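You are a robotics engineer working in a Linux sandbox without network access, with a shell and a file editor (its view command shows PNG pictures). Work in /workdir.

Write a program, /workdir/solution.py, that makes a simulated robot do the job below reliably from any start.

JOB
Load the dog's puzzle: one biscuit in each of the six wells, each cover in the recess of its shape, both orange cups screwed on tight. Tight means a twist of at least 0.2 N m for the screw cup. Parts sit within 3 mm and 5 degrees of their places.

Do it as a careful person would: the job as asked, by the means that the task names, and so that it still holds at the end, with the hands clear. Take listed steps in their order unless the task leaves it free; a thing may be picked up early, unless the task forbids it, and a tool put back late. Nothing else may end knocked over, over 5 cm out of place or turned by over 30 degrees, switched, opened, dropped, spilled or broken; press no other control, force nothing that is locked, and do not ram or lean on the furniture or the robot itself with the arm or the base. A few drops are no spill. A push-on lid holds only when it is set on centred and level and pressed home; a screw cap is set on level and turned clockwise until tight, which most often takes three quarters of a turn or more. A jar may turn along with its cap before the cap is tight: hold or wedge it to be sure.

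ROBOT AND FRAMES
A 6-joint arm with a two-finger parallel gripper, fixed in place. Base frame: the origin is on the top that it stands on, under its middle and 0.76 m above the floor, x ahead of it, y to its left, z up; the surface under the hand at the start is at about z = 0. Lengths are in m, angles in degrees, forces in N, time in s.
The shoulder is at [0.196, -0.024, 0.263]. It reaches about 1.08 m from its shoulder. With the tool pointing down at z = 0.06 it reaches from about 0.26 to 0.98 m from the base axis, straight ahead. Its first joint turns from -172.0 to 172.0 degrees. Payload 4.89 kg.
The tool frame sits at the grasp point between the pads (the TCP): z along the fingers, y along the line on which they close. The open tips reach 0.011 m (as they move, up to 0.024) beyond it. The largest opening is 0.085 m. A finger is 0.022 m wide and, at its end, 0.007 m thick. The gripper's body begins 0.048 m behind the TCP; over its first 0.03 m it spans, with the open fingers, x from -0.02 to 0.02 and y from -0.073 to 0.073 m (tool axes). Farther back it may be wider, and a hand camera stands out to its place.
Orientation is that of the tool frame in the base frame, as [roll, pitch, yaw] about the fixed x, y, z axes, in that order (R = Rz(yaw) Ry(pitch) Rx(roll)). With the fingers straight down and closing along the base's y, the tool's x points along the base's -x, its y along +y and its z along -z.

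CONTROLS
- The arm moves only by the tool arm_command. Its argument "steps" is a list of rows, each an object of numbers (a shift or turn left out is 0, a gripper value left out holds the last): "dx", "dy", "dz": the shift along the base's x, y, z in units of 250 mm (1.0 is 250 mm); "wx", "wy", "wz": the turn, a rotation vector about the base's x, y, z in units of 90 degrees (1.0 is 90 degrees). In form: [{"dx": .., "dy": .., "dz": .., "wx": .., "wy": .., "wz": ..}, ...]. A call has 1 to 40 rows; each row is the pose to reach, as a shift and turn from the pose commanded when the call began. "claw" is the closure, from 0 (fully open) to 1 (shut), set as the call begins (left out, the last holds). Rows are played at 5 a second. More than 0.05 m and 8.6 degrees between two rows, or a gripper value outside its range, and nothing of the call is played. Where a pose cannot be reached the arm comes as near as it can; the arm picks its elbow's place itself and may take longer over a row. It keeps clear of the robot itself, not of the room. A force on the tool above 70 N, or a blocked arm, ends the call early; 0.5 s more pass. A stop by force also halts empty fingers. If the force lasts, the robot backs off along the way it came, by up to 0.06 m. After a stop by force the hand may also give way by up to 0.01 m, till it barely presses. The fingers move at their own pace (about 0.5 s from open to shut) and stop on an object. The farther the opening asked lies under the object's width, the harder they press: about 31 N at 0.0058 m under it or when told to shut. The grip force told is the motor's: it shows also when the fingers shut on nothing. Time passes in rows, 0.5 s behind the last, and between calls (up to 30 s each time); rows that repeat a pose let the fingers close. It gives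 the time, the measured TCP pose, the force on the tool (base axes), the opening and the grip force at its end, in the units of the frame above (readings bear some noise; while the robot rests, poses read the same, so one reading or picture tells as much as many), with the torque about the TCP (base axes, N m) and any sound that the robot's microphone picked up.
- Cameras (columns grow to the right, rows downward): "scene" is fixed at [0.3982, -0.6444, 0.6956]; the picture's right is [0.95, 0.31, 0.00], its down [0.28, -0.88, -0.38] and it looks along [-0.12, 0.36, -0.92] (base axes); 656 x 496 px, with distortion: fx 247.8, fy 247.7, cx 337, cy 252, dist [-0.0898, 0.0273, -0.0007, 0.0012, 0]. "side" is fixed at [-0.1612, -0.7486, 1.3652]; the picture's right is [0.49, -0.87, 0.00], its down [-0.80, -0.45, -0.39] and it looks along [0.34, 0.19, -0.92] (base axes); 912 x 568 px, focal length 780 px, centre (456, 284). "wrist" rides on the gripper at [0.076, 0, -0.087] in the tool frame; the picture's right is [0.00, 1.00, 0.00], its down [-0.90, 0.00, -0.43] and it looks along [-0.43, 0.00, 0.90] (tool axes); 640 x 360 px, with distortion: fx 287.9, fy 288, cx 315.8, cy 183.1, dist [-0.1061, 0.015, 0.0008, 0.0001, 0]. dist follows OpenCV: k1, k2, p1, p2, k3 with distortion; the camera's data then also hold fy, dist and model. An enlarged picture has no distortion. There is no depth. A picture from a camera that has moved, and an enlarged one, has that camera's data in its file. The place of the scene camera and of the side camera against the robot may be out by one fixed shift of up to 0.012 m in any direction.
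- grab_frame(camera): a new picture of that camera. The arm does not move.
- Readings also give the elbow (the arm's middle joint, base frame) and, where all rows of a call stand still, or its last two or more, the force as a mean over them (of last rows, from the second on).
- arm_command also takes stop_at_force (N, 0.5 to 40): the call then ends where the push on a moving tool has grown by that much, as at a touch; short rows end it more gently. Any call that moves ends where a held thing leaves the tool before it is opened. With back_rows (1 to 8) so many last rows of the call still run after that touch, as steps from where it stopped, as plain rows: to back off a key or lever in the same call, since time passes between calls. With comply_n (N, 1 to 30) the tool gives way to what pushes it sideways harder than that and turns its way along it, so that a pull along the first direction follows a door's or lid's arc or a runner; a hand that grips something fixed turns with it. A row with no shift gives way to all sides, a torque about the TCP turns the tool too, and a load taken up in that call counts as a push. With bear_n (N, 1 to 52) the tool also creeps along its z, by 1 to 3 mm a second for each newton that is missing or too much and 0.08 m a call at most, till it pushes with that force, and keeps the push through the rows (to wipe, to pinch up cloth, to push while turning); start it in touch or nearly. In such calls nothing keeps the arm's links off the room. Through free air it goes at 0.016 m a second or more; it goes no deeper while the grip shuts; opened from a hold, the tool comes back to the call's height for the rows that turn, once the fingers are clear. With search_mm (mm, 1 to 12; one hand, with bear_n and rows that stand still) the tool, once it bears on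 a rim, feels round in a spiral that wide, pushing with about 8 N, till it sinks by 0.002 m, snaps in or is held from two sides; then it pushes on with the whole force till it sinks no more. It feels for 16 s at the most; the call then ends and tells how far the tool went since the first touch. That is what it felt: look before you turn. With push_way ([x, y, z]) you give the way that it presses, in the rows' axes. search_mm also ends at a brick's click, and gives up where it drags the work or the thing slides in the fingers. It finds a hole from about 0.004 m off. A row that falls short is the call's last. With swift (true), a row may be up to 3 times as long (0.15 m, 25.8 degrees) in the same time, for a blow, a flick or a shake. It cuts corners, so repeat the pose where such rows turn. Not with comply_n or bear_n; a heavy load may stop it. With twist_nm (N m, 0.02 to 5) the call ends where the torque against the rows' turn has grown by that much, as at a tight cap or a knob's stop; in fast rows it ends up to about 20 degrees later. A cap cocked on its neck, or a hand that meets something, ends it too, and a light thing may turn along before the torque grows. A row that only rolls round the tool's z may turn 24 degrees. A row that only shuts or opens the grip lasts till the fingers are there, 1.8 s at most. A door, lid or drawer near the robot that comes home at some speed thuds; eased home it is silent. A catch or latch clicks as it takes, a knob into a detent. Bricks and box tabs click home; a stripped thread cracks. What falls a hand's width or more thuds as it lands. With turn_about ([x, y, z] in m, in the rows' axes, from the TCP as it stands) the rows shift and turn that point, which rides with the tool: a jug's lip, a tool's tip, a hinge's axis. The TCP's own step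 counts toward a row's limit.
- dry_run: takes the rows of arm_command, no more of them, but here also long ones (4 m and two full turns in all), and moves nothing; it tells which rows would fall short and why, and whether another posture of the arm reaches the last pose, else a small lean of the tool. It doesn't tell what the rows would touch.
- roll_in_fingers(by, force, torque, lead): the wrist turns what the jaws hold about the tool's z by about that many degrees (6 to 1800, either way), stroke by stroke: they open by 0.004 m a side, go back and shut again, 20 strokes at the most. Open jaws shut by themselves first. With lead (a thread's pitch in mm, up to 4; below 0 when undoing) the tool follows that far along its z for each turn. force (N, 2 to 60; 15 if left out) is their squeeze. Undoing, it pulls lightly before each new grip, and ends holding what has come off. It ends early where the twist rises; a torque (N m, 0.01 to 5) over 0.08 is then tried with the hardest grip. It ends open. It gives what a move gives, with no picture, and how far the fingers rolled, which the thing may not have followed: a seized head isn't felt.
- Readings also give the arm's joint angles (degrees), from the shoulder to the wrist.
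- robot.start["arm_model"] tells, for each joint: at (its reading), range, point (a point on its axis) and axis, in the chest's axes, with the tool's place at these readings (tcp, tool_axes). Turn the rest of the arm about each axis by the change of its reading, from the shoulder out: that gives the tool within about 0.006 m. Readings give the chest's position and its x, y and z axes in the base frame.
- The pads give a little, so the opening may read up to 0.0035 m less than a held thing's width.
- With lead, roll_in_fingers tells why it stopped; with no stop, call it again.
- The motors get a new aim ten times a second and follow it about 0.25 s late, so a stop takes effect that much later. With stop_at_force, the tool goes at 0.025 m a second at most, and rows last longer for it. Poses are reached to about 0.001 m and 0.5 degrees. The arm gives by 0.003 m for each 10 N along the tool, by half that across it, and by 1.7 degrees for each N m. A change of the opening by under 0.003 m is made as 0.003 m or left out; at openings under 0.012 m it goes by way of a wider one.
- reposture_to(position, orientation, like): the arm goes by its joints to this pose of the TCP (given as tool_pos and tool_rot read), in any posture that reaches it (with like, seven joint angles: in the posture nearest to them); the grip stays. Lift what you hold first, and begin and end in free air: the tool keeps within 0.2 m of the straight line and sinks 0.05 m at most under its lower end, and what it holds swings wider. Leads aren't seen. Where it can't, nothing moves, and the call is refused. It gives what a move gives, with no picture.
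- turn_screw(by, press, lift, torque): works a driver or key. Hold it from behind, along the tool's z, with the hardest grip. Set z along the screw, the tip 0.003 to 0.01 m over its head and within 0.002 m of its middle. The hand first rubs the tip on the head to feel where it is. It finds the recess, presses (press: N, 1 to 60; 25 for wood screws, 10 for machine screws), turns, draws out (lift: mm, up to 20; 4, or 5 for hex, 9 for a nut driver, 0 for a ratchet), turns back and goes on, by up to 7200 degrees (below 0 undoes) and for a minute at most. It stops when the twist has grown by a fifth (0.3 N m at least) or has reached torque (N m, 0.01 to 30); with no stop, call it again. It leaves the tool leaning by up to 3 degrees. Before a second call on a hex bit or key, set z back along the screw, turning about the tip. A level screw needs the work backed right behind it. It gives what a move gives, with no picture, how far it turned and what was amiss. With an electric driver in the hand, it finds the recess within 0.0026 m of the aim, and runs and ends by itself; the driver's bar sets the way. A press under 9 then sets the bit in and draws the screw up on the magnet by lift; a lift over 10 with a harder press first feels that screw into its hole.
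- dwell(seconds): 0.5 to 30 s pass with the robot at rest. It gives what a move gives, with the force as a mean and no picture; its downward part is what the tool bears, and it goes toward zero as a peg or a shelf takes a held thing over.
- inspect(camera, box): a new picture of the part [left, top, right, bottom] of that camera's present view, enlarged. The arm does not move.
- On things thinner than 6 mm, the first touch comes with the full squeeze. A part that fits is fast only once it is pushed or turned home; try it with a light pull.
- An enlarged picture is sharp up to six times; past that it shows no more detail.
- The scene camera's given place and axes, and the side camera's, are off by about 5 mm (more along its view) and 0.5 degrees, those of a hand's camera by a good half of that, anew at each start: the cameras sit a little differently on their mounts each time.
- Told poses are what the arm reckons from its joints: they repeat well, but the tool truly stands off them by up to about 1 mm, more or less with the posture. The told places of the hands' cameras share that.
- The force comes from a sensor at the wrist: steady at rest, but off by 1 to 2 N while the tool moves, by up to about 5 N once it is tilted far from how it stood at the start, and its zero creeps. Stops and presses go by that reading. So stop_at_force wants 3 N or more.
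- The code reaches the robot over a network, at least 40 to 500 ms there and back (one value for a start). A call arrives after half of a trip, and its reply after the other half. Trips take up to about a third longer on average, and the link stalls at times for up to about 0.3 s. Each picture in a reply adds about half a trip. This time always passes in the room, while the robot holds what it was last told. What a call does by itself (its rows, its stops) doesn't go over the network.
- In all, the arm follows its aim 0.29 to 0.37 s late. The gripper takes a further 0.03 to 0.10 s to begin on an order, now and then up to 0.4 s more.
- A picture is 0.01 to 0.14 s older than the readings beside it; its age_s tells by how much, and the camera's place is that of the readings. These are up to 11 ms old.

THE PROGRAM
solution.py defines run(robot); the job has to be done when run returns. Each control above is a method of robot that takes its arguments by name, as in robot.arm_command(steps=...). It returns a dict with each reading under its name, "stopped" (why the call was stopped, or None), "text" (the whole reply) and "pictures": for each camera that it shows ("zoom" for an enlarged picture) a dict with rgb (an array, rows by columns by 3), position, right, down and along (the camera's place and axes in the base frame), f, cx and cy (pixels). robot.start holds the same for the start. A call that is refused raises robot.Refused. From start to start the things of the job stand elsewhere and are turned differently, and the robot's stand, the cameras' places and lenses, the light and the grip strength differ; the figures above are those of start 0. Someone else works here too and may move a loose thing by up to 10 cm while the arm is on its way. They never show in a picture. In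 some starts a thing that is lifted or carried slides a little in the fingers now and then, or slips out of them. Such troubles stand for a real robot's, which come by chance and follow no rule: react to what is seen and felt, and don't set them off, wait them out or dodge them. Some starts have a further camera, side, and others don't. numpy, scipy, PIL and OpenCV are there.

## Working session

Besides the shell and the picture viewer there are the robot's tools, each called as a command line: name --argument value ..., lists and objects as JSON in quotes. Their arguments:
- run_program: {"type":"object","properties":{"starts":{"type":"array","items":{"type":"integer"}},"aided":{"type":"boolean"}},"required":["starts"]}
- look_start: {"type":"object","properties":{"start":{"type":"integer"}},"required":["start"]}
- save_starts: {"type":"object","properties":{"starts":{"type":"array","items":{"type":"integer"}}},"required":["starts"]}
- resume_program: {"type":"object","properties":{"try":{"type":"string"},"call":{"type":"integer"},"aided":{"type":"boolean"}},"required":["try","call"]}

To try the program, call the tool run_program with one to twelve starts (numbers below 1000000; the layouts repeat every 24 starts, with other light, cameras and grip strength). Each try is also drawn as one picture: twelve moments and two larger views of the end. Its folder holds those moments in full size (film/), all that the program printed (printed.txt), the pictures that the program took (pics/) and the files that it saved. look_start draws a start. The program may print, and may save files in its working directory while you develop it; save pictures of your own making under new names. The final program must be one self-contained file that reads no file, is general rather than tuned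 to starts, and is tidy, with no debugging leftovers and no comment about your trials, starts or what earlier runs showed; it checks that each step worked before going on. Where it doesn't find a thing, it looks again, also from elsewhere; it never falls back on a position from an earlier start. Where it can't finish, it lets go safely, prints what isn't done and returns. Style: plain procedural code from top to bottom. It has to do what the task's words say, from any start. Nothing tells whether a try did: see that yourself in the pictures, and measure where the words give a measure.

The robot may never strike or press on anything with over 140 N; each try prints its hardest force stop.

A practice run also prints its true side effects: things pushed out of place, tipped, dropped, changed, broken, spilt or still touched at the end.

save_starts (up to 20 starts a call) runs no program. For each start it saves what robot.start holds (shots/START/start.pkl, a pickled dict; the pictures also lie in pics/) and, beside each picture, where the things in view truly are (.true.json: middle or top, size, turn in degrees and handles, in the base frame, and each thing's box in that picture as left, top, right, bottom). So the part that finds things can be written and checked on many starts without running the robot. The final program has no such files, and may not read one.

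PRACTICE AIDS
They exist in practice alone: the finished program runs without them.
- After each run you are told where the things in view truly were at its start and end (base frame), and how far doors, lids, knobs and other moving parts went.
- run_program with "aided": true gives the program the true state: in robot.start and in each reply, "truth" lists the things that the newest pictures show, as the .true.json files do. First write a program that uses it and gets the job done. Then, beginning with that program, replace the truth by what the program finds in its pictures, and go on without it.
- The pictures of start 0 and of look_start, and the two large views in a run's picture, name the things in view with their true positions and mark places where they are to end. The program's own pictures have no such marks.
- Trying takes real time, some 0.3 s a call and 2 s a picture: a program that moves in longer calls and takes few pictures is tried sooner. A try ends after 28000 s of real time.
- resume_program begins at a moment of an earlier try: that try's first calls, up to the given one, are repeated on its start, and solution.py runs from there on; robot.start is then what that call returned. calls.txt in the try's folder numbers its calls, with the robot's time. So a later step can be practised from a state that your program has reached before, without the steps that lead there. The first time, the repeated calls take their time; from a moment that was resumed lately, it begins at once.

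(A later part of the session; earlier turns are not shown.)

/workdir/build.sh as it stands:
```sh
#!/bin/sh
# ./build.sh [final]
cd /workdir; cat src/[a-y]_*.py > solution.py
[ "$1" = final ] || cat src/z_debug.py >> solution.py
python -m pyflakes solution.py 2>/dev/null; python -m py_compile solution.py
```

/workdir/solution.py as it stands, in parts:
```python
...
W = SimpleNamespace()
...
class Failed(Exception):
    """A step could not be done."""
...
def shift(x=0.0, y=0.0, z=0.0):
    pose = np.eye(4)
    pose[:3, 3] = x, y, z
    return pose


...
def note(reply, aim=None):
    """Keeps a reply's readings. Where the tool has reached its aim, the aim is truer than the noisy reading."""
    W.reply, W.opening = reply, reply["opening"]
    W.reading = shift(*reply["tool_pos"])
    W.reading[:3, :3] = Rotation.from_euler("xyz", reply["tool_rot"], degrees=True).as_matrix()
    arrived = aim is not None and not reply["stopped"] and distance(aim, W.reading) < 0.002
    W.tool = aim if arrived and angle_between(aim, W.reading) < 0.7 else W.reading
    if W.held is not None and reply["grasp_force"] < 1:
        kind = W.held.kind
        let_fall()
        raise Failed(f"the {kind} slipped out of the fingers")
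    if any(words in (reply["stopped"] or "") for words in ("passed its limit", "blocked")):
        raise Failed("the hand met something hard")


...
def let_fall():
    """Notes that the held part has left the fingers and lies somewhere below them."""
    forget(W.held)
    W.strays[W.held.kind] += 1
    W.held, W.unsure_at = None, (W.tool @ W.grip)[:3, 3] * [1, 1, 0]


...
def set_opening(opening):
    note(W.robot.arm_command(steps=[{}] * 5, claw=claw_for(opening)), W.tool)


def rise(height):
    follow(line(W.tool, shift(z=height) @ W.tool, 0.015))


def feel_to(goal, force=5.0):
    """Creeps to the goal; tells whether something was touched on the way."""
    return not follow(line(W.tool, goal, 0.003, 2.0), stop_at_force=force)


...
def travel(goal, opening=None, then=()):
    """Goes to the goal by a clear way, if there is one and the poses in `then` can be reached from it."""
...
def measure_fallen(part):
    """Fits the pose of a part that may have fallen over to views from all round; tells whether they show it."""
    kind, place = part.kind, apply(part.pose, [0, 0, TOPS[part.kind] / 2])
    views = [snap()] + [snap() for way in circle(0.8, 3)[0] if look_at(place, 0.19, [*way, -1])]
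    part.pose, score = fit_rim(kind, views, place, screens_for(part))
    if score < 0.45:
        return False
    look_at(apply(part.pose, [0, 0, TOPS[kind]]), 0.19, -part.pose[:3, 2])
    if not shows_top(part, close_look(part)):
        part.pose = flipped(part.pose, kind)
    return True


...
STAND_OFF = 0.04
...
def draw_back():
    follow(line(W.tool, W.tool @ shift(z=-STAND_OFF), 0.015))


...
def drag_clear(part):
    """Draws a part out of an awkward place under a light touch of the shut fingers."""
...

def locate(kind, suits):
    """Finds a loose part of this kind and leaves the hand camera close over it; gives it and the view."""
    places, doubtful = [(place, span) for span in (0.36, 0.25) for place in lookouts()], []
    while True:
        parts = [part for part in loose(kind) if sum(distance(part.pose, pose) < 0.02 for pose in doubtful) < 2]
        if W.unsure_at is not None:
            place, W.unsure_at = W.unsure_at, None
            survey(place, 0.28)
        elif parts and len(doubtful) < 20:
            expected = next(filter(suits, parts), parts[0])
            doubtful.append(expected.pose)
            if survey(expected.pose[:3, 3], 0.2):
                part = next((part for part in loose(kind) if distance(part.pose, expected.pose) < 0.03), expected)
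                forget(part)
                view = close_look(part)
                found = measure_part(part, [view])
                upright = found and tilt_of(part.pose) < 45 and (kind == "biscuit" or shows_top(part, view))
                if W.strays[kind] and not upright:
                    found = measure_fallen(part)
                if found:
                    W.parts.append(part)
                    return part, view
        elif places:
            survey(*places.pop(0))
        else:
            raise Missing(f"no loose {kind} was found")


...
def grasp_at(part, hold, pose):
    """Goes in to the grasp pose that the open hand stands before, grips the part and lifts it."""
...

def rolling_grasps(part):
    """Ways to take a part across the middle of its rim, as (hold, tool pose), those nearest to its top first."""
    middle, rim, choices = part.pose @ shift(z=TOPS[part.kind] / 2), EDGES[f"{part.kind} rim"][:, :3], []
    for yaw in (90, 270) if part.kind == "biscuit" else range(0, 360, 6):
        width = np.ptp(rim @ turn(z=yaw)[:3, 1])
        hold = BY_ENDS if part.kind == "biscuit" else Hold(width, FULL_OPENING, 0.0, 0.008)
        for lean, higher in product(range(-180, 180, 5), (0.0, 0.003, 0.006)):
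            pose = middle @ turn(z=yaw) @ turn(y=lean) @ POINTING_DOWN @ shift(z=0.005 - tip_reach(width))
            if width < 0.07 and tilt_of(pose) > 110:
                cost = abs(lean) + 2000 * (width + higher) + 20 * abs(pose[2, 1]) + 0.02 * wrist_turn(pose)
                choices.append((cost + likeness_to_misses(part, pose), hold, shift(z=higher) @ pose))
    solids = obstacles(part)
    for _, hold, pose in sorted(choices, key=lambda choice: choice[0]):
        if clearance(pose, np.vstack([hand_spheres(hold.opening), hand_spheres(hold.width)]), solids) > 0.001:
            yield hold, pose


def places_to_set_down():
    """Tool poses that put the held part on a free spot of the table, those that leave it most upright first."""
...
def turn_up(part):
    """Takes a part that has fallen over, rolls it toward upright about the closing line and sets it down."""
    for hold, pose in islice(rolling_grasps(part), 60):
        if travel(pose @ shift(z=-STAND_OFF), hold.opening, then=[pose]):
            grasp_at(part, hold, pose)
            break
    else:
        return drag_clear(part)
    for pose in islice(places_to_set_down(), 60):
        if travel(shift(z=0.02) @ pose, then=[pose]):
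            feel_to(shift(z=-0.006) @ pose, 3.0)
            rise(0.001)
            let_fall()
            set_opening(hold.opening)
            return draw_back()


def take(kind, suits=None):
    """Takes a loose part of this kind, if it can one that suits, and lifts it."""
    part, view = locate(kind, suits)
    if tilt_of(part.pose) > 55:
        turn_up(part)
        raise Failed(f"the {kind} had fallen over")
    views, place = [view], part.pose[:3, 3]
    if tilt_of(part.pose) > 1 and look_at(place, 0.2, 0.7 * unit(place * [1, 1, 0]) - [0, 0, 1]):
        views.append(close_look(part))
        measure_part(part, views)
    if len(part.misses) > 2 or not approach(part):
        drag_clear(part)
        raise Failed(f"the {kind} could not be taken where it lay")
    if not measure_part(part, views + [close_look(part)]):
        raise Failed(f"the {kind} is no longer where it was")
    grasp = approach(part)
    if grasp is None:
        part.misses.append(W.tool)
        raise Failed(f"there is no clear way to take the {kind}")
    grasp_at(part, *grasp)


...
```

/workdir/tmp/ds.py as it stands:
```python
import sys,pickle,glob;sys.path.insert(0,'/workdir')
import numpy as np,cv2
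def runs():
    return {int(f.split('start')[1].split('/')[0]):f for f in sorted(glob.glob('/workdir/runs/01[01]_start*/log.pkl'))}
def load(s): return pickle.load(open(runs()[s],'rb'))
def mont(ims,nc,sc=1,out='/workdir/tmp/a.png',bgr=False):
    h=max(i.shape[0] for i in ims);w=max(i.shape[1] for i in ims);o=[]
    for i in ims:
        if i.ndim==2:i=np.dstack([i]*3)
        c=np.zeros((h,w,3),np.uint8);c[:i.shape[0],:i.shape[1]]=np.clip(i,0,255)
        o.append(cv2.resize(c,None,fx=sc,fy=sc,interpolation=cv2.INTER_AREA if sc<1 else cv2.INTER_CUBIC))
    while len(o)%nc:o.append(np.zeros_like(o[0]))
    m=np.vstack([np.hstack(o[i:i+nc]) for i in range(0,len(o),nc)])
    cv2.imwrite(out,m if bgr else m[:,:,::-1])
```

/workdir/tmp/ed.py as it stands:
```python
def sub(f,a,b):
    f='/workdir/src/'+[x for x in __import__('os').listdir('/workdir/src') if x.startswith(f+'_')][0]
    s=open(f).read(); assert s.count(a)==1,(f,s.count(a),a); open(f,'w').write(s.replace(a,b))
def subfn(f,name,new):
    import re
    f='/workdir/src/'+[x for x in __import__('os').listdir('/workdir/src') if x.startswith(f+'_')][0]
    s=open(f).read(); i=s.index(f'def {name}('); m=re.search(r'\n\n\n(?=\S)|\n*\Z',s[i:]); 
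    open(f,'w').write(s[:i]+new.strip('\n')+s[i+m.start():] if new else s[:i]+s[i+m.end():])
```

```bash
cd /workdir/tmp; cat > e6.py <<'E'
from ed import *
sub('e','''    if score < 0.45:
        return False
    look_at''','''    if score < 0.5:
        return False
    look_at''')
sub('f','''def locate(kind, suits):
    """Finds a loose part of this kind and leaves the hand camera close over it; gives it and the view."""''','''def locate(kind, suits):
    """Finds and measures a loose part of this kind, if it can one that suits; gives it and a close view of it."""''')
sub('f','''    """Takes a part that has fallen over, rolls it toward upright about the closing line and sets it down."""
    for hold, pose in islice(rolling_grasps(part), 60):
        if travel(pose @ shift(z=-STAND_OFF), hold.opening, then=[pose]):
            grasp_at(part, hold, pose)
            break
    else:
        return drag_clear(part)
    for pose in islice(places_to_set_down(), 60):
        if travel(shift(z=0.02) @ pose, then=[pose]):
            feel_to(shift(z=-0.006) @ pose, 3.0)
            rise(0.001)
            let_fall()
            set_opening(hold.opening)
            return draw_back()
''','''    """Takes a part that has fallen over, rolls it toward upright about the closing line and sets it down."""
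    for hold, pose in islice(rolling_grasps(part), 60):
        if travel(pose @ shift(z=-STAND_OFF), hold.opening, then=[pose]):
            grasp_at(part, hold, pose)
            break
    else:
        raise Failed(f"there is no clear way to take the fallen {part.kind}")
    for pose in islice(places_to_set_down(), 60):
        if travel(shift(z=0.02) @ pose, then=[pose]):
            feel_to(shift(z=-0.006) @ pose, 3.0)
            rise(0.001)
            let_go()
            return
    raise Failed(f"there is no free place to set the fallen {part.kind} down")
''')
sub('f','''def rolling_grasps(part):''','''def let_go():
    """Opens the fingers on a part that has yet to settle, so that its place has to be seen anew."""
    let_fall()
    set_opening(W.hold.opening)
    draw_back()


def rolling_grasps(part):''')
sub('h','''    let_fall()
    set_opening(W.hold.opening)
    draw_back()
''','''    let_go()
''')
sub('f','''raise Failed(f"the {kind} had fallen over")''','''raise Failed(f"the {kind} had fallen over and was turned")''')
sub('b','''    """Notes that the held part has left the fingers and lies somewhere below them."""''','''    """Notes that the held part has left the fingers and lies astray somewhere below them."""''')
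E
python e6.py; cd ..; ./build.sh final; awk 'length>120{print FILENAME": "FNR}' solution.py; python -m pyflakes solution.py 2>&1 | head; wc -l solution.py; grep -nE 'open\(|truth|pickle|debug|TODO|trial|start [0-9]|runs?/' solution.py; python - <<'E'
import ast,re
s=open('/workdir/solution.py').read(); t=ast.parse(s)
names=[n.name for n in t.body if isinstance(n,(ast.FunctionDef,ast.ClassDef))]+[x.id for n in t.body if isinstance(n,ast.Assign) for tt in n.targets for x in ast.walk(tt) if isinstance(x,ast.Name)]
print([n for n in names if len(re.findall(r'\b'+n+r'\b',s))<2])
E
sed -n '/^def tilts_of/,/^def note_parts/p;/^def shows_top/,/^# ---/p' solution.py; grep -n '^# ---' solution.py
```

```text
python3.13: No module named pyflakes
1866 solution.py
1241:def ways_into_the_open(part):
1259:    for way, lean, yaw in product(ways_into_the_open(part), (10, 25, 40, 52, 62), range(0, 360, 20)):
[]
def tilts_of(pose, kind):
    """The pose, and others with the top in the same place but leaning."""
    top, angles = shift(z=TOPS[kind]), (15, 30, 42) if kind == "biscuit" else (8, 16)
    leans = [(0, 0)] + [angle * way for angle in angles for way in circle(1, 8)[0]]
    return np.array([pose @ top @ shift(*offset) @ turn(*lean) @ inverse(top) for lean in leans
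                     for offset in product((-0.003, 0, 0.003), repeat=2)])


def fit_rim(kind, views, place, screens):
    """Fits a part that may lie any way up near a place; gives the pose that has its top uppermost, and the score."""
    sides = COVERS[kind][0] if kind in COVERS else 0
    yaws = range(0, 360 // sides, 120 // sides) if sides else (0, 90) if kind == "biscuit" else (0,)
    angles = list(product(range(0, 360, 20), range(0, 91, 18), yaws))
    poses = np.tile(np.eye(4), (len(angles), 1, 1))
    poses[:, :3, :3] = Rotation.from_euler("ZXZ", angles, degrees=True).as_matrix()
    poses = poses @ shift(z=-TOPS[kind] / 2)
    lowest = (poses[:, 2, :3] @ EDGES[f"{kind} rim"][:, :3].T).min(axis=1)
    poses[:, 2, 3] = ground_under(place) - lowest
    step = 0.004 if kind == "biscuit" else 0.009
    poses = np.concatenate([shift(*place[:2] + offset) @ poses for offset in product((-step, 0, step), repeat=2)])
    pose, score = search(f"{kind} rim", views, poses, 0.6 * step, 0.001, FREE, screens)
    return max(pose, flipped(pose, kind), key=lambda pose: pose[2, 2]), score


def flipped(pose, kind):
    return pose @ shift(z=TOPS[kind]) @ turn(y=180)


def sightings(kind, view, centre, half):
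    """Level poses where a part of this kind might lie; by the puzzle's edge it may lie on top or below."""
    eye = view.camera[:3, 3]
    for spot in likely_spots(kind, view, centre, half)[:24 if kind == "biscuit" else 5]:
        for ground in {ground_under(spot), PUZZLE_TOP}:
            place = spot + (eye - spot) * (ground + TOPS[kind] - spot[2]) / (eye - spot)[2]
            if (ground == ground_under(spot) or on_puzzle(place)) and in_work_area(place):
                yield shift(place[0], place[1], ground)


def parts_in(view, kind, centre, half):
    """The parts of this kind that the view shows near the centre, each with its score."""
    found, screens = [], STAND + card_solids()
    for rank, sighting in enumerate(sightings(kind, view, centre, half)):
        # The wells and their painted outlines can pass for parts, so more is asked of a part on the puzzle.
        least = (0.3 if kind == "biscuit" else 0.42) + 0.09 * (sighting[2, 3] == PUZZLE_TOP)
        poses = (pose_grid(sighting, 0.009, 0.003, range(0, 180, 12)) if kind == "biscuit"
                 else pose_grid(sighting, 0.032, 0.004, range(0, 90, 15)))
        pose, score = search(kind, [view], poses, 0.003, 0.0015, screens=screens)
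        if score > least / 3:
            pose, score = search(kind, [view], tilts_of(pose, kind), 0.0025, 0.0008, TILTED, screens)
        if score < least and W.strays[kind] and rank < 12:
            pose, score = fit_rim(kind, [view], sighting[:3, 3], screens)
            score -= 0.1
        if score > least and looks_like(kind, pose, view) and gap_to_puzzle(apply(pose, [0, 0, TOPS[kind]])) > 0.005:
            found.append(SimpleNamespace(kind=kind, pose=pose, score=score, well=None, misses=[]))
    return found


def note_parts(view, centre, half):
def shows_top(part, view):
    """Whether the view shows the knob or the dots that the part has on its top."""
    poses = np.array([part.pose @ turn(z=yaw) for yaw in range(0, 60 if part.kind == "cup" else 1, 4)])
    return search(f"{part.kind} top", [view], poses, 0.0015, 0.0005)[1] > 0.22


def measure_fallen(part):
    """Fits the pose of a part that may have fallen over to views from all round; tells whether they show it."""
    kind, place = part.kind, apply(part.pose, [0, 0, TOPS[part.kind] / 2])
    views = [snap()] + [snap() for way in circle(0.8, 3)[0] if look_at(place, 0.19, [*way, -1])]
    part.pose, score = fit_rim(kind, views, place, screens_for(part))
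    if score < 0.5:
        return False
    look_at(apply(part.pose, [0, 0, TOPS[kind]]), 0.19, -part.pose[:3, 2])
    if not shows_top(part, close_look(part)):
        part.pose = flipped(part.pose, kind)
    return True


# ---------------------------------------------------------------- finding the puzzle and the card
17:# ---------------------------------------------------------------- measures of the things
46:# ---------------------------------------------------------------- poses and solids
174:# ---------------------------------------------------------------- the arm and the hand
328:# ---------------------------------------------------------------- moving
452:# ---------------------------------------------------------------- pictures
541:# ---------------------------------------------------------------- edge models
638:# ---------------------------------------------------------------- fitting a model to pictures
780:# ---------------------------------------------------------------- finding the parts
1014:# ---------------------------------------------------------------- finding the puzzle and the card
1173:# ---------------------------------------------------------------- taking a part
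1479:# ---------------------------------------------------------------- making room to work
1597:# ---------------------------------------------------------------- loading the puzzle
```

```bash
cd /workdir; cp solution.py tmp/final_042.py; cp -r src tmp/src_042; python -c "import solution"
```

```text
(no output)
```

run_program --starts '[209,210,211,212,213,214,215,216,217,218,219,220]'

```text
start 209: the program ran to its end; ended at 715 s after 391 calls; force stops 0; side effects: none; picture: runs/042_start209/film.png
truly, at the start (base frame, m): dog puzzle middle [0.552, -0.173, 0.024], turned 42.0 degrees; bone biscuit middle [0.359, 0.161, 0.016], turned -9.0 degrees; bone biscuit middle [0.384, 0.304, 0.006], turned 122.0 degrees; bone biscuit middle [0.283, 0.224, 0.006], turned 127.0 degrees; bone biscuit middle [0.343, 0.004, 0.014], turned -79.0 degrees; bone biscuit middle [0.407, 0.071, 0.016], turned 160.0 degrees; bone biscuit middle [0.412, -0.099, 0.006], turned -125.0 degrees; square cover middle [0.724, -0.404, 0.021], turned 24.0 degrees; pentagon cover middle [0.806, -0.213, 0.026], turned -44.0 degrees; round cover middle [0.802, -0.36, 0.026], turned -44.0 degrees; hexagon cover middle [0.947, -0.355, 0.026], turned -44.0 degrees; screw cup middle [0.621, -0.33, 0.012], turned -53.0 degrees; screw cup middle [0.727, -0.249, 0.022], turned 49.0 degrees; biscuit board middle [0.4, 0.095, 0.005], turned -45.0 degrees; leaflet middle [0.758, 0.103, 0.133], turned -40.0 degrees; drinking glass middle [0.795, 0.331, 0.055], turned 45.0 degrees
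truly, at the end (base frame, m): dog puzzle middle [0.55, -0.172, 0.024], turned 41.0 degrees; bone biscuit middle [0.513, -0.263, 0.015], turned -45.0 degrees; bone biscuit middle [0.58, -0.206, 0.015], turned 77.0 degrees; bone biscuit middle [0.645, -0.147, 0.015], turned 76.0 degrees; bone biscuit middle [0.586, -0.08, 0.015], turned -47.0 degrees; bone biscuit middle [0.454, -0.197, 0.015], turned 104.0 degrees; bone biscuit middle [0.52, -0.139, 0.015], turned -103.0 degrees; square cover middle [0.454, -0.196, 0.045], turned 42.0 degrees; pentagon cover middle [0.587, -0.077, 0.045], turned -31.0 degrees; round cover middle [0.514, -0.264, 0.045], turned -73.0 degrees; hexagon cover middle [0.645, -0.148, 0.045], turned -79.0 degrees; screw cup middle [0.52, -0.138, 0.048], turned 89.0 degrees; screw cup middle [0.579, -0.205, 0.048], turned -153.0 degrees; cover board middle [0.839, -0.323, 0.005], turned -44.0 degrees; leaflet middle [0.758, 0.103, 0.133], turned -40.0 degrees; biscuit board middle [0.4, 0.095, 0.005], turned -45.0 degrees
At the round well: the biscuit is no longer where it was.
The puzzle is loaded.

start 210: the program ran to its end; ended at 827 s after 423 calls; force stops 0; side effects: none; picture: runs/042_start210/film.png
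truly, at the start (base frame, m): dog puzzle middle [0.615, 0.12, 0.024], turned 45.0 degrees; bone biscuit middle [0.251, -0.135, 0.013], turned -165.0 degrees; bone biscuit middle [0.346, -0.139, 0.016], turned 92.0 degrees; bone biscuit middle [0.301, -0.187, 0.013], turned -75.0 degrees; bone biscuit middle [0.401, -0.301, 0.006], turned -114.0 degrees; bone biscuit middle [0.58, -0.111, 0.006], turned -174.0 degrees; bone biscuit middle [0.494, -0.155, 0.013], turned -52.0 degrees; square cover middle [0.938, 0.37, 0.026], turned 45.0 degrees; pentagon cover middle [0.691, 0.327, 0.026], turned -52.0 degrees; round cover middle [0.827, 0.276, 0.026], turned -103.0 degrees; hexagon cover middle [0.865, 0.443, 0.026], turned 45.0 degrees; screw cup middle [0.862, 0.17, 0.012], turned -111.0 degrees; screw cup middle [0.794, 0.373, 0.022], turned 45.0 degrees; leaflet middle [0.431, 0.303, 0.133], turned 50.0 degrees; pepper mill middle [0.318, 0.423, 0.09], turned 140.0 degrees; pillar candle middle [0.37, 0.49, 0.067], turned 45.0 degrees
truly, at the end (base frame, m): dog puzzle middle [0.612, 0.119, 0.024], turned 45.0 degrees; bone biscuit middle [0.641, 0.212, 0.015], turned -41.0 degrees; bone biscuit middle [0.705, 0.149, 0.015], turned 137.0 degrees; bone biscuit middle [0.644, 0.089, 0.015], turned 17.0 degrees; bone biscuit middle [0.518, 0.087, 0.015], turned -71.0 degrees; bone biscuit middle [0.579, 0.151, 0.015], turned -133.0 degrees; bone biscuit middle [0.582, 0.025, 0.015], turned -10.0 degrees; square cover middle [0.518, 0.088, 0.045], turned -45.0 degrees; pentagon cover middle [0.644, 0.216, 0.045], turned -27.0 degrees; round cover middle [0.582, 0.024, 0.045], turned -131.0 degrees; hexagon cover middle [0.705, 0.15, 0.045], turned -14.0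 degrees; screw cup middle [0.644, 0.087, 0.048], turned 80.0 degrees; screw cup middle [0.58, 0.151, 0.048], turned -164.0 degrees; leaflet middle [0.431, 0.303, 0.133], turned 50.0 degrees; biscuit board middle [0.4, -0.095, 0.005], turned 45.0 degrees; cover board middle [0.831, 0.336, 0.005], turned 45.0 degrees
The puzzle is loaded.

start 211: the program ran to its end; ended at 168 s after 130 calls; force stops 0; side effects: none; picture: runs/042_start211/film.png
truly, at the start (base frame, m): dog puzzle middle [0.634, 0.029, 0.024], turned 121.0 degrees; bone biscuit middle [0.366, -0.048, 0.016], turned -150.0 degrees; bone biscuit middle [0.442, -0.043, 0.016], turned -76.0 degrees; bone biscuit middle [0.254, -0.213, 0.012], turned -99.0 degrees; bone biscuit middle [0.493, -0.137, 0.006], turned -73.0 degrees; bone biscuit middle [0.397, -0.111, 0.016], turned 24.0 degrees; bone biscuit middle [0.414, -0.207, 0.006], turned -153.0 degrees; square cover middle [0.868, 0.37, 0.026], turned 45.0 degrees; pentagon cover middle [0.629, 0.315, 0.026], turned -29.0 degrees; round cover middle [0.767, 0.301, 0.026], turned 29.0 degrees; hexagon cover middle [0.794, 0.443, 0.026], turned 45.0 degrees; screw cup middle [0.82, 0.185, 0.012], turned -100.0 degrees; screw cup middle [0.723, 0.373, 0.022], turned 45.0 degrees; leaflet middle [0.287, 0.219, 0.133], turned 51.0 degrees; pepper mill middle [0.229, 0.445, 0.09], turned 145.0 degrees; pillar candle middle [0.296, 0.496, 0.067], turned 44.0 degrees
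truly, at the end (base frame, m): dog puzzle middle [0.634, 0.029, 0.024], turned 121.0 degrees; bone biscuit middle [0.366, -0.048, 0.016], turned -150.0 degrees; bone biscuit middle [0.442, -0.043, 0.016], turned -76.0 degrees; bone biscuit middle [0.254, -0.213, 0.012], turned -99.0 degrees; bone biscuit middle [0.493, -0.137, 0.006], turned -73.0 degrees; bone biscuit middle [0.397, -0.111, 0.016], turned 24.0 degrees; bone biscuit middle [0.414, -0.207, 0.006], turned -153.0 degrees; square cover middle [0.868, 0.37, 0.026], turned 45.0 degrees; pentagon cover middle [0.629, 0.315, 0.026], turned -29.0 degrees; round cover middle [0.767, 0.301, 0.026], turned 29.0 degrees; hexagon cover middle [0.794, 0.443, 0.026], turned 45.0 degrees; screw cup middle [0.82, 0.185, 0.012], turned -100.0 degrees; screw cup middle [0.723, 0.373, 0.022], turned 45.0 degrees; leaflet middle [0.287, 0.219, 0.133], turned 51.0 degrees; pepper mill middle [0.229, 0.445, 0.09], turned 145.0 degrees
The card does not show plainly; the arm keeps clear of its likeliest place.
The card could not be slid to its place.
Stopped: the puzzle was lost from sight.
The card could not be slid to its place.
Not done: the biscuit of the square well.
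Not done: the cover of the square well.
Not done: the biscuit of the pentagon well.
Not done: the cover of the pentagon well.
Not done: the biscuit of the round well.
Not done: the cover of the round well.
Not done: the biscuit of the hexagon well.
Not done: the cover of the hexagon well.
Not done: the biscuit of the far neck well.
Not done: the cup of the far neck well.
Not done: the biscuit of the near neck well.
Not done: the cup of the near neck well.

start 212: the program ran to its end; ended at 715 s after 378 calls; force stops 0; side effects: none; picture: runs/042_start212/film.png
truly, at the start (base frame, m): dog puzzle middle [0.52, -0.35, 0.024], turned 0.0 degrees; bone biscuit middle [0.098, -0.335, 0.016], turned -26.0 degrees; bone biscuit middle [0.089, -0.498, 0.006], turned -49.0 degrees; bone biscuit middle [0.282, -0.345, 0.016], turned 7.0 degrees; bone biscuit middle [0.113, -0.278, 0.016], turned -99.0 degrees; bone biscuit middle [0.075, -0.412, 0.006], turned -92.0 degrees; bone biscuit middle [0.352, -0.497, 0.006], turned -101.0 degrees; square cover middle [0.925, -0.402, 0.026], turned 0.0 degrees; pentagon cover middle [0.708, -0.25, 0.026], turned -98.0 degrees; round cover middle [0.811, -0.448, 0.026], turned -172.0 degrees; hexagon cover middle [0.925, -0.298, 0.026], turned 0.0 degrees; screw cup middle [0.717, -0.384, 0.022], turned 60.0 degrees; screw cup middle [0.72, -0.492, 0.012], turned 110.0 degrees; biscuit board middle [0.215, -0.35, 0.005], turned 0.0 degrees
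truly, at the end (base frame, m): dog puzzle middle [0.521, -0.349, 0.024], turned -4.0 degrees; bone biscuit middle [0.606, -0.399, 0.015], turned 30.0 degrees; bone biscuit middle [0.518, -0.393, 0.015], turned -3.0 degrees; bone biscuit middle [0.435, -0.299, 0.015], turned 31.0 degrees; bone biscuit middle [0.524, -0.304, 0.015], turned -40.0 degrees; bone biscuit middle [0.612, -0.309, 0.015], turned -31.0 degrees; bone biscuit middle [0.43, -0.39, 0.015], turned -90.0 degrees; square cover middle [0.437, -0.299, 0.045], turned -94.0 degrees; pentagon cover middle [0.615, -0.309, 0.045], turned -76.0 degrees; round cover middle [0.431, -0.389, 0.045], turned 174.0 degrees; hexagon cover middle [0.606, -0.4, 0.045], turned -3.0 degrees; screw cup middle [0.524, -0.304, 0.048], turned -154.0 degrees; screw cup middle [0.518, -0.394, 0.048], turned -86.0 degrees; leaflet middle [0.522, -0.083, 0.133], turned 0.0 degrees; biscuit board middle [0.215, -0.35, 0.005], turned 0.0 degrees; cover board middle [0.825, -0.35, 0.005], turned 0.0 degrees
The puzzle is loaded.

start 213: the program ran to its end; ended at 849 s after 456 calls; force stops 0; side effects: none; picture: runs/042_start213/film.png
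truly, at the start (base frame, m): dog puzzle middle [0.519, -0.306, 0.024], turned 1.0 degrees; bone biscuit middle [0.324, -0.355, 0.016], turned 56.0 degrees; bone biscuit middle [0.087, -0.436, 0.006], turned -117.0 degrees; bone biscuit middle [0.225, -0.242, 0.016], turned -25.0 degrees; bone biscuit middle [0.156, -0.254, 0.016], turned -121.0 degrees; bone biscuit middle [0.308, -0.285, 0.016], turned 55.0 degrees; bone biscuit middle [0.333, -0.431, 0.006], turned -154.0 degrees; square cover middle [0.925, -0.352, 0.026], turned 0.0 degrees; pentagon cover middle [0.734, -0.443, 0.016], turned 14.0 degrees; round cover middle [0.825, -0.352, 0.026], turned 0.0 degrees; hexagon cover middle [0.822, -0.169, 0.021], turned -178.0 degrees; screw cup middle [0.725, -0.352, 0.022], turned 0.0 degrees; screw cup middle [0.725, -0.271, 0.022], turned 18.0 degrees; pillar candle middle [0.61, 0.125, 0.067], turned 2.0 degrees; pepper mill middle [0.522, 0.149, 0.09], turned 103.0 degrees; pillar candle middle [0.7, 0.1, 0.047], turned 9.0 degrees
truly, at the end (base frame, m): dog puzzle middle [0.517, -0.305, 0.024], turned 1.0 degrees; bone biscuit middle [0.516, -0.261, 0.015], turned 91.0 degrees; bone biscuit middle [0.429, -0.262, 0.015], turned 61.0 degrees; bone biscuit middle [0.606, -0.26, 0.015], turned 34.0 degrees; bone biscuit middle [0.606, -0.35, 0.015], turned -86.0 degrees; bone biscuit middle [0.517, -0.35, 0.015], turned 66.0 degrees; bone biscuit middle [0.43, -0.35, 0.015], turned -148.0 degrees; square cover middle [0.429, -0.261, 0.045], turned 0.0 degrees; pentagon cover middle [0.602, -0.258, 0.045], turned 73.0 degrees; round cover middle [0.43, -0.351, 0.045], turned -9.0 degrees; hexagon cover middle [0.606, -0.349, 0.045], turned -179.0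 degrees; screw cup middle [0.517, -0.26, 0.048], turned -177.0 degrees; screw cup middle [0.518, -0.35, 0.048], turned -171.0 degrees; leaflet middle [0.416, -0.033, 0.133], turned -2.0 degrees
At the square well: the biscuit slipped out of the fingers.
The puzzle is loaded.

start 214: the program ran to its end; ended at 790 s after 408 calls; force stops 0; side effects: none; picture: runs/042_start214/film.png
truly, at the start (base frame, m): dog puzzle middle [0.615, 0.12, 0.024], turned 45.0 degrees; bone biscuit middle [0.427, -0.051, 0.016], turned -101.0 degrees; bone biscuit middle [0.442, -0.216, 0.012], turned -69.0 degrees; bone biscuit middle [0.535, -0.039, 0.011], turned -49.0 degrees; bone biscuit middle [0.378, -0.149, 0.016], turned -53.0 degrees; bone biscuit middle [0.355, -0.293, 0.006], turned -66.0 degrees; bone biscuit middle [0.34, -0.233, 0.012], turned 61.0 degrees; square cover middle [0.938, 0.37, 0.026], turned 45.0 degrees; pentagon cover middle [0.691, 0.353, 0.025], turned -99.0 degrees; round cover middle [0.83, 0.307, 0.026], turned -126.0 degrees; hexagon cover middle [0.865, 0.443, 0.026], turned 45.0 degrees; screw cup middle [0.91, 0.229, 0.017], turned -64.0 degrees; screw cup middle [0.786, 0.233, 0.022], turned 122.0 degrees; biscuit board middle [0.4, -0.095, 0.005], turned 45.0 degrees
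truly, at the end (base frame, m): dog puzzle middle [0.613, 0.12, 0.024], turned 44.0 degrees; bone biscuit middle [0.645, 0.087, 0.015], turned -73.0 degrees; bone biscuit middle [0.518, 0.091, 0.015], turned -13.0 degrees; bone biscuit middle [0.581, 0.025, 0.015], turned -41.0 degrees; bone biscuit middle [0.582, 0.151, 0.015], turned -42.0 degrees; bone biscuit middle [0.708, 0.147, 0.015], turned 17.0 degrees; bone biscuit middle [0.645, 0.214, 0.015], turned 136.0 degrees; square cover middle [0.518, 0.091, 0.045], turned 44.0 degrees; pentagon cover middle [0.649, 0.213, 0.045], turned -100.0 degrees; round cover middle [0.581, 0.026, 0.045], turned -151.0 degrees; hexagon cover middle [0.708, 0.149, 0.045], turned -16.0 degrees; screw cup middle [0.644, 0.087, 0.048], turned 111.0 degrees; screw cup middle [0.582, 0.152, 0.048], turned -71.0 degrees; leaflet middle [0.432, 0.304, 0.133], turned 45.0 degrees; biscuit board middle [0.4, -0.095, 0.005], turned 45.0 degrees; cover board middle [0.831, 0.336, 0.005], turned 45.0 degrees
At the pentagon well: the biscuit is no longer where it was.
The puzzle is loaded.

start 215: the program ran to its end; ended at 927 s after 446 calls; force stops 0; side effects: none; picture: runs/042_start215/film.png
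truly, at the start (base frame, m): dog puzzle middle [0.504, -0.46, 0.024], turned -176.0 degrees; bone biscuit middle [0.174, -0.287, 0.016], turned 151.0 degrees; bone biscuit middle [0.191, -0.458, 0.013], turned 155.0 degrees; bone biscuit middle [0.076, -0.412, 0.011], turned -110.0 degrees; bone biscuit middle [0.095, -0.279, 0.016], turned 71.0 degrees; bone biscuit middle [0.294, -0.335, 0.016], turned 31.0 degrees; bone biscuit middle [0.232, -0.308, 0.016], turned 62.0 degrees; square cover middle [0.925, -0.402, 0.026], turned 0.0 degrees; pentagon cover middle [0.728, -0.348, 0.026], turned 56.0 degrees; round cover middle [0.825, -0.402, 0.026], turned 0.0 degrees; hexagon cover middle [0.925, -0.298, 0.026], turned 0.0 degrees; screw cup middle [0.721, -0.475, 0.017], turned -151.0 degrees; screw cup middle [0.763, -0.25, 0.022], turned 173.0 degrees; biscuit board middle [0.215, -0.35, 0.005], turned 0.0 degrees; leaflet middle [0.448, -0.085, 0.133], turned -6.0 degrees
truly, at the end (base frame, m): dog puzzle middle [0.502, -0.459, 0.024], turned -176.0 degrees; bone biscuit middle [0.586, -0.407, 0.015], turned -164.0 degrees; bone biscuit middle [0.411, -0.422, 0.015], turned -174.0 degrees; bone biscuit middle [0.418, -0.51, 0.015], turned -64.0 degrees; bone biscuit middle [0.506, -0.505, 0.015], turned 96.0 degrees; bone biscuit middle [0.499, -0.416, 0.015], turned 70.0 degrees; bone biscuit middle [0.595, -0.498, 0.015], turned 98.0 degrees; square cover middle [0.593, -0.498, 0.045], turned 4.0 degrees; pentagon cover middle [0.416, -0.508, 0.045], turned 41.0 degrees; round cover middle [0.587, -0.408, 0.045], turned 5.0 degrees; hexagon cover middle [0.412, -0.421, 0.045], turned -56.0 degrees; screw cup middle [0.506, -0.504, 0.048], turned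 6.0 degrees; screw cup middle [0.499, -0.415, 0.048], turned -17.0 degrees; leaflet middle [0.449, -0.084, 0.133], turned -6.0 degrees
The puzzle is loaded.

start 216: the program ran to its end; ended at 752 s after 394 calls; force stops 0; side effects: none; picture: runs/042_start216/film.png
truly, at the start (base frame, m): dog puzzle middle [0.329, -0.508, 0.024], turned -85.0 degrees; bone biscuit middle [0.331, -0.182, 0.016], turned 133.0 degrees; bone biscuit middle [0.204, -0.285, 0.006], turned -162.0 degrees; bone biscuit middle [0.41, -0.092, 0.016], turned -1.0 degrees; bone biscuit middle [0.229, -0.089, 0.011], turned -92.0 degrees; bone biscuit middle [0.232, -0.166, 0.015], turned 57.0 degrees; bone biscuit middle [0.285, -0.239, 0.016], turned 74.0 degrees; square cover middle [0.298, -0.925, 0.026], turned -90.0 degrees; pentagon cover middle [0.323, -0.714, 0.026], turned -8.0 degrees; round cover middle [0.319, -0.802, 0.026], turned -172.0 degrees; hexagon cover middle [0.402, -0.925, 0.026], turned -90.0 degrees; screw cup middle [0.208, -0.767, 0.012], turned -128.0 degrees; screw cup middle [0.402, -0.825, 0.022], turned -90.0 degrees; leaflet middle [0.597, -0.479, 0.133], turned -88.0 degrees; cover board middle [0.35, -0.825, 0.005], turned -90.0 degrees
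truly, at the end (base frame, m): dog puzzle middle [0.327, -0.506, 0.024], turned -85.0 degrees; bone biscuit middle [0.38, -0.59, 0.015], turned 128.0 degrees; bone biscuit middle [0.365, -0.414, 0.015], turned -147.0 degrees; bone biscuit middle [0.29, -0.597, 0.015], turned -56.0 degrees; bone biscuit middle [0.272, -0.423, 0.015], turned -90.0 degrees; bone biscuit middle [0.281, -0.509, 0.015], turned 80.0 degrees; bone biscuit middle [0.371, -0.503, 0.015], turned 65.0 degrees; square cover middle [0.365, -0.415, 0.045], turned -85.0 degrees; pentagon cover middle [0.38, -0.586, 0.045], turned -13.0 degrees; round cover middle [0.274, -0.422, 0.045], turned -170.0 degrees; hexagon cover middle [0.29, -0.598, 0.045], turned -146.0 degrees; screw cup middle [0.282, -0.51, 0.048], turned 70.0 degrees; screw cup middle [0.372, -0.502, 0.048], turned 51.0 degrees; leaflet middle [0.603, -0.478, 0.133], turned -89.0 degrees; biscuit board middle [0.335, -0.196, 0.005], turned -91.0 degrees; cover board middle [0.35, -0.825, 0.005], turned -90.0 degrees
At the pentagon well: the biscuit is no longer where it was.
The puzzle is loaded.

start 217: the program ran to its end; ended at 853 s after 438 calls; force stops 0; side effects: none; picture: runs/042_start217/film.png
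truly, at the start (base frame, m): dog puzzle middle [0.513, -0.367, 0.024], turned 1.0 degrees; bone biscuit middle [0.11, -0.329, 0.016], turned 96.0 degrees; bone biscuit middle [0.117, -0.415, 0.016], turned 132.0 degrees; bone biscuit middle [0.325, -0.491, 0.006], turned -80.0 degrees; bone biscuit middle [0.187, -0.464, 0.012], turned 114.0 degrees; bone biscuit middle [0.165, -0.307, 0.016], turned -40.0 degrees; bone biscuit middle [0.27, -0.493, 0.006], turned 21.0 degrees; square cover middle [0.925, -0.402, 0.026], turned 0.0 degrees; pentagon cover middle [0.737, -0.306, 0.026], turned -44.0 degrees; round cover middle [0.825, -0.402, 0.026], turned 0.0 degrees; hexagon cover middle [0.925, -0.298, 0.026], turned 0.0 degrees; screw cup middle [0.732, -0.45, 0.022], turned 137.0 degrees; screw cup middle [0.825, -0.298, 0.022], turned 0.0 degrees; biscuit board middle [0.215, -0.35, 0.005], turned 0.0 degrees
truly, at the end (base frame, m): dog puzzle middle [0.512, -0.366, 0.024], turned 0.0 degrees; bone biscuit middle [0.601, -0.41, 0.015], turned 154.0 degrees; bone biscuit middle [0.425, -0.323, 0.015], turned -174.0 degrees; bone biscuit middle [0.512, -0.321, 0.015], turned -59.0 degrees; bone biscuit middle [0.426, -0.409, 0.015], turned 160.0 degrees; bone biscuit middle [0.6, -0.321, 0.015], turned 0.0 degrees; bone biscuit middle [0.512, -0.411, 0.015], turned 63.0 degrees; square cover middle [0.424, -0.322, 0.045], turned 0.0 degrees; pentagon cover middle [0.6, -0.317, 0.045], turned 0.0 degrees; round cover middle [0.425, -0.411, 0.045], turned -19.0 degrees; hexagon cover middle [0.601, -0.41, 0.045], turned 0.0 degrees; screw cup middle [0.513, -0.411, 0.048], turned -55.0 degrees; screw cup middle [0.512, -0.321, 0.048], turned 172.0 degrees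; leaflet middle [0.493, -0.102, 0.133], turned -5.0 degrees
At the far neck well: the fingers missed the biscuit.
The puzzle is loaded.

start 218: the program ran to its end; ended at 836 s after 408 calls; force stops 0; side effects: none; picture: runs/042_start218/film.png
truly, at the start (base frame, m): dog puzzle middle [0.58, -0.35, 0.024], turned 180.0 degrees; bone biscuit middle [0.8, -0.238, 0.011], turned 12.0 degrees; bone biscuit middle [0.751, -0.341, 0.012], turned 105.0 degrees; bone biscuit middle [0.874, -0.253, 0.016], turned 92.0 degrees; bone biscuit middle [0.934, -0.295, 0.016], turned 4.0 degrees; bone biscuit middle [1.05, -0.241, 0.006], turned 157.0 degrees; bone biscuit middle [0.896, -0.363, 0.016], turned 169.0 degrees; square cover middle [0.175, -0.298, 0.026], turned 180.0 degrees; pentagon cover middle [0.365, -0.437, 0.026], turned 95.0 degrees; round cover middle [0.333, -0.206, 0.016], turned 98.0 degrees; hexagon cover middle [0.175, -0.402, 0.026], turned 180.0 degrees; screw cup middle [0.375, -0.298, 0.022], turned 180.0 degrees; screw cup middle [0.216, -0.474, 0.018], turned -2.0 degrees; cover board middle [0.275, -0.35, 0.005], turned 180.0 degrees
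truly, at the end (base frame, m): dog puzzle middle [0.579, -0.348, 0.024], turned 180.0 degrees; bone biscuit middle [0.579, -0.305, 0.015], turned 10.0 degrees; bone biscuit middle [0.666, -0.391, 0.015], turned 125.0 degrees; bone biscuit middle [0.579, -0.394, 0.015], turned 65.0 degrees; bone biscuit middle [0.491, -0.393, 0.015], turned 0.0 degrees; bone biscuit middle [0.666, -0.304, 0.015], turned 150.0 degrees; bone biscuit middle [0.489, -0.303, 0.015], turned 151.0 degrees; square cover middle [0.666, -0.394, 0.045], turned -90.0 degrees; pentagon cover middle [0.487, -0.394, 0.045], turned 108.0 degrees; round cover middle [0.667, -0.304, 0.045], turned 106.0 degrees; hexagon cover middle [0.491, -0.303, 0.045], turned -120.0 degrees; screw cup middle [0.579, -0.303, 0.048], turned 40.0 degrees; screw cup middle [0.578, -0.393, 0.048], turned -145.0 degrees; leaflet middle [0.687, -0.594, 0.133], turned -179.0 degrees; cover board middle [0.275, -0.35, 0.005], turned 180.0 degrees; biscuit board middle [0.885, -0.35, 0.005], turned -180.0 degrees
At the pentagon well: the biscuit is no longer where it was.
The puzzle is loaded.

start 219: the program ran to its end; ended at 932 s after 459 calls; force stops 0; side effects: none; picture: runs/042_start219/film.png
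truly, at the start (base frame, m): dog puzzle middle [0.369, 0.073, 0.024], turned 141.0 degrees; bone biscuit middle [0.118, 0.168, 0.006], turned -57.0 degrees; bone biscuit middle [0.09, 0.41, 0.012], turned -43.0 degrees; bone biscuit middle [0.175, 0.376, 0.016], turned -35.0 degrees; bone biscuit middle [0.052, 0.311, 0.016], turned -6.0 degrees; bone biscuit middle [0.137, 0.323, 0.016], turned 160.0 degrees; bone biscuit middle [0.002, 0.35, 0.006], turned -88.0 degrees; square cover middle [0.476, -0.185, 0.016], turned 130.0 degrees; pentagon cover middle [0.633, 0.001, 0.026], turned -39.0 degrees; round cover middle [0.587, -0.129, 0.026], turned -146.0 degrees; hexagon cover middle [0.726, -0.158, 0.026], turned -45.0 degrees; screw cup middle [0.511, -0.09, 0.022], turned -45.0 degrees; screw cup middle [0.655, -0.087, 0.022], turned -45.0 degrees; leaflet middle [0.586, 0.299, 0.133], turned -43.0 degrees; pepper mill middle [0.717, 0.404, 0.09], turned 54.0 degrees; drinking glass middle [0.649, 0.469, 0.055], turned 49.0 degrees
truly, at the end (base frame, m): dog puzzle middle [0.368, 0.076, 0.024], turned 142.0 degrees; bone biscuit middle [0.329, 0.166, 0.015], turned -98.0 degrees; bone biscuit middle [0.272, 0.097, 0.015], turned -96.0 degrees; bone biscuit middle [0.396, 0.11, 0.015], turned -66.0 degrees; bone biscuit middle [0.411, -0.014, 0.015], turned -97.0 degrees; bone biscuit middle [0.343, 0.041, 0.015], turned 115.0 degrees; bone biscuit middle [0.467, 0.057, 0.015], turned 174.0 degrees; square cover middle [0.411, -0.014, 0.045], turned 142.0 degrees; pentagon cover middle [0.272, 0.098, 0.045], turned -2.0 degrees; round cover middle [0.466, 0.058, 0.045], turned -104.0 degrees; hexagon cover middle [0.327, 0.166, 0.045], turned 22.0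 degrees; screw cup middle [0.341, 0.04, 0.048], turned 179.0 degrees; screw cup middle [0.396, 0.111, 0.048], turned 90.0 degrees; leaflet middle [0.586, 0.299, 0.133], turned -43.0 degrees; biscuit board middle [0.187, 0.308, 0.005], turned -45.0 degrees; cover board middle [0.619, -0.124, 0.005], turned -45.0 degrees
At the square well: the biscuit slipped out of the fingers.
The puzzle is loaded.

start 220: the program ran to its end; ended at 1024 s after 437 calls; force stops 0; side effects: none; picture: runs/042_start220/film.png
truly, at the start (base frame, m): dog puzzle middle [0.51, -0.354, 0.024], turned -179.0 degrees; bone biscuit middle [0.042, -0.255, 0.006], turned 115.0 degrees; bone biscuit middle [0.312, -0.361, 0.016], turned -52.0 degrees; bone biscuit middle [0.252, -0.233, 0.016], turned -169.0 degrees; bone biscuit middle [0.316, -0.3, 0.016], turned 103.0 degrees; bone biscuit middle [0.162, -0.361, 0.015], turned -66.0 degrees; bone biscuit middle [0.107, -0.348, 0.016], turned -133.0 degrees; square cover middle [0.925, -0.302, 0.026], turned 0.0 degrees; pentagon cover middle [0.766, -0.397, 0.016], turned -174.0 degrees; round cover middle [0.825, -0.302, 0.026], turned 0.0 degrees; hexagon cover middle [0.925, -0.198, 0.026], turned 0.0 degrees; screw cup middle [0.705, -0.289, 0.022], turned 23.0 degrees; screw cup middle [0.766, -0.174, 0.022], turned -149.0 degrees; pillar candle middle [0.609, 0.18, 0.067], turned 2.0 degrees; pepper mill middle [0.524, 0.183, 0.09], turned 100.0 degrees; pillar candle middle [0.696, 0.177, 0.047], turned -1.0 degrees
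truly, at the end (base frame, m): dog puzzle middle [0.509, -0.353, 0.024], turned -179.0 degrees; bone biscuit middle [0.597, -0.309, 0.015], turned 177.0 degrees; bone biscuit middle [0.422, -0.399, 0.015], turned -29.0 degrees; bone biscuit middle [0.51, -0.397, 0.015], turned -118.0 degrees; bone biscuit middle [0.509, -0.307, 0.015], turned 125.0 degrees; bone biscuit middle [0.42, -0.309, 0.015], turned -25.0 degrees; bone biscuit middle [0.599, -0.397, 0.015], turned -99.0 degrees; square cover middle [0.598, -0.396, 0.045], turned 1.0 degrees; pentagon cover middle [0.422, -0.402, 0.045], turned -179.0 degrees; round cover middle [0.597, -0.306, 0.045], turned 0.0 degrees; hexagon cover middle [0.421, -0.309, 0.045], turned -59.0 degrees; screw cup middle [0.509, -0.308, 0.048], turned -172.0 degrees; screw cup middle [0.51, -0.398, 0.048], turned -57.0 degrees; leaflet middle [0.462, -0.007, 0.133], turned -7.0 degrees
At the far neck well: the biscuit is no longer where it was.
The puzzle is loaded.
```

```bash
cd /workdir; ls runs/042_start211/pics | grep png | tr '\n' ' '; cut -c1-110 runs/042_start211/calls.txt | head -50; cd tmp; cat > q25.py <<'E'
from lib import *
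fs=sorted(glob.glob('/workdir/runs/042_start211/pics/*wrist.png'))
mont([cv2.imread(f)[:,:,::-1] for f in fs[:16]],4,0.7)
E
python q25.py
```

```text
000_scene.png 000_side.png 000_wrist.png 004_wrist.png 006_wrist.png 009_wrist.png 011_wrist.png 016_wrist.png 019_wrist.png 023_wrist.png 027_wrist.png 031_wrist.png 034_wrist.png 038_wrist.png 042_wrist.png 045_wrist.png 049_wrist.png 053_wrist.png 056_wrist.png 060_wrist.png 064_wrist.png 067_wrist.png 071_wrist.png 075_wrist.png 078_wrist.png 082_wrist.png 086_wrist.png 089_wrist.png 093_wrist.png 096_wrist.png 100_wrist.png 103_wrist.png 107_wrist.png 110_wrist.png 113_wrist.png 117_wrist.png 120_wrist.png 123_wrist.png 126_wrist.png 130_wrist.png 133_wrist.png 136_wrist.png 140_wrist.png 143_wrist.png 146_wrist.png 149_wrist.png 153_wrist.png 1 1.4 s arm_command
2 5.9 s arm_command
3 6.1 s grab_frame
4 10.2 s arm_command
5 10.4 s grab_frame
6 14.5 s arm_command
7 14.8 s grab_frame
8 18.8 s arm_command
9 19.1 s grab_frame
10 26.6 s dry_run
11 34.4 s arm_command
12 34.7 s grab_frame
13 36.0 s dry_run
14 39.3 s arm_command
15 39.6 s grab_frame
16 40.1 s dry_run
17 41.6 s arm_command
18 41.8 s grab_frame
19 42.5 s dry_run
20 45.8 s arm_command
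21 46.1 s grab_frame
22 47.6 s dry_run
23 50.9 s arm_command
24 51.2 s grab_frame
25 51.7 s dry_run
26 53.2 s arm_command
27 53.4 s grab_frame
28 54.2 s dry_run
29 57.5 s arm_command
30 57.7 s grab_frame
31 59.4 s dry_run
32 62.7 s arm_command
33 63.0 s grab_frame
34 63.4 s dry_run
35 64.9 s arm_command
36 65.2 s grab_frame
37 66.0 s dry_run
38 69.2 s arm_command
39 69.5 s grab_frame
40 71.5 s dry_run
41 74.8 s arm_command
42 75.0 s grab_frame
43 75.5 s dry_run
44 77.0 s arm_command
45 77.3 s grab_frame
46 78.0 s dry_run
47 81.3 s arm_command
48 81.6 s grab_frame
49 83.6 s dry_run
50 86.9 s arm_command
```

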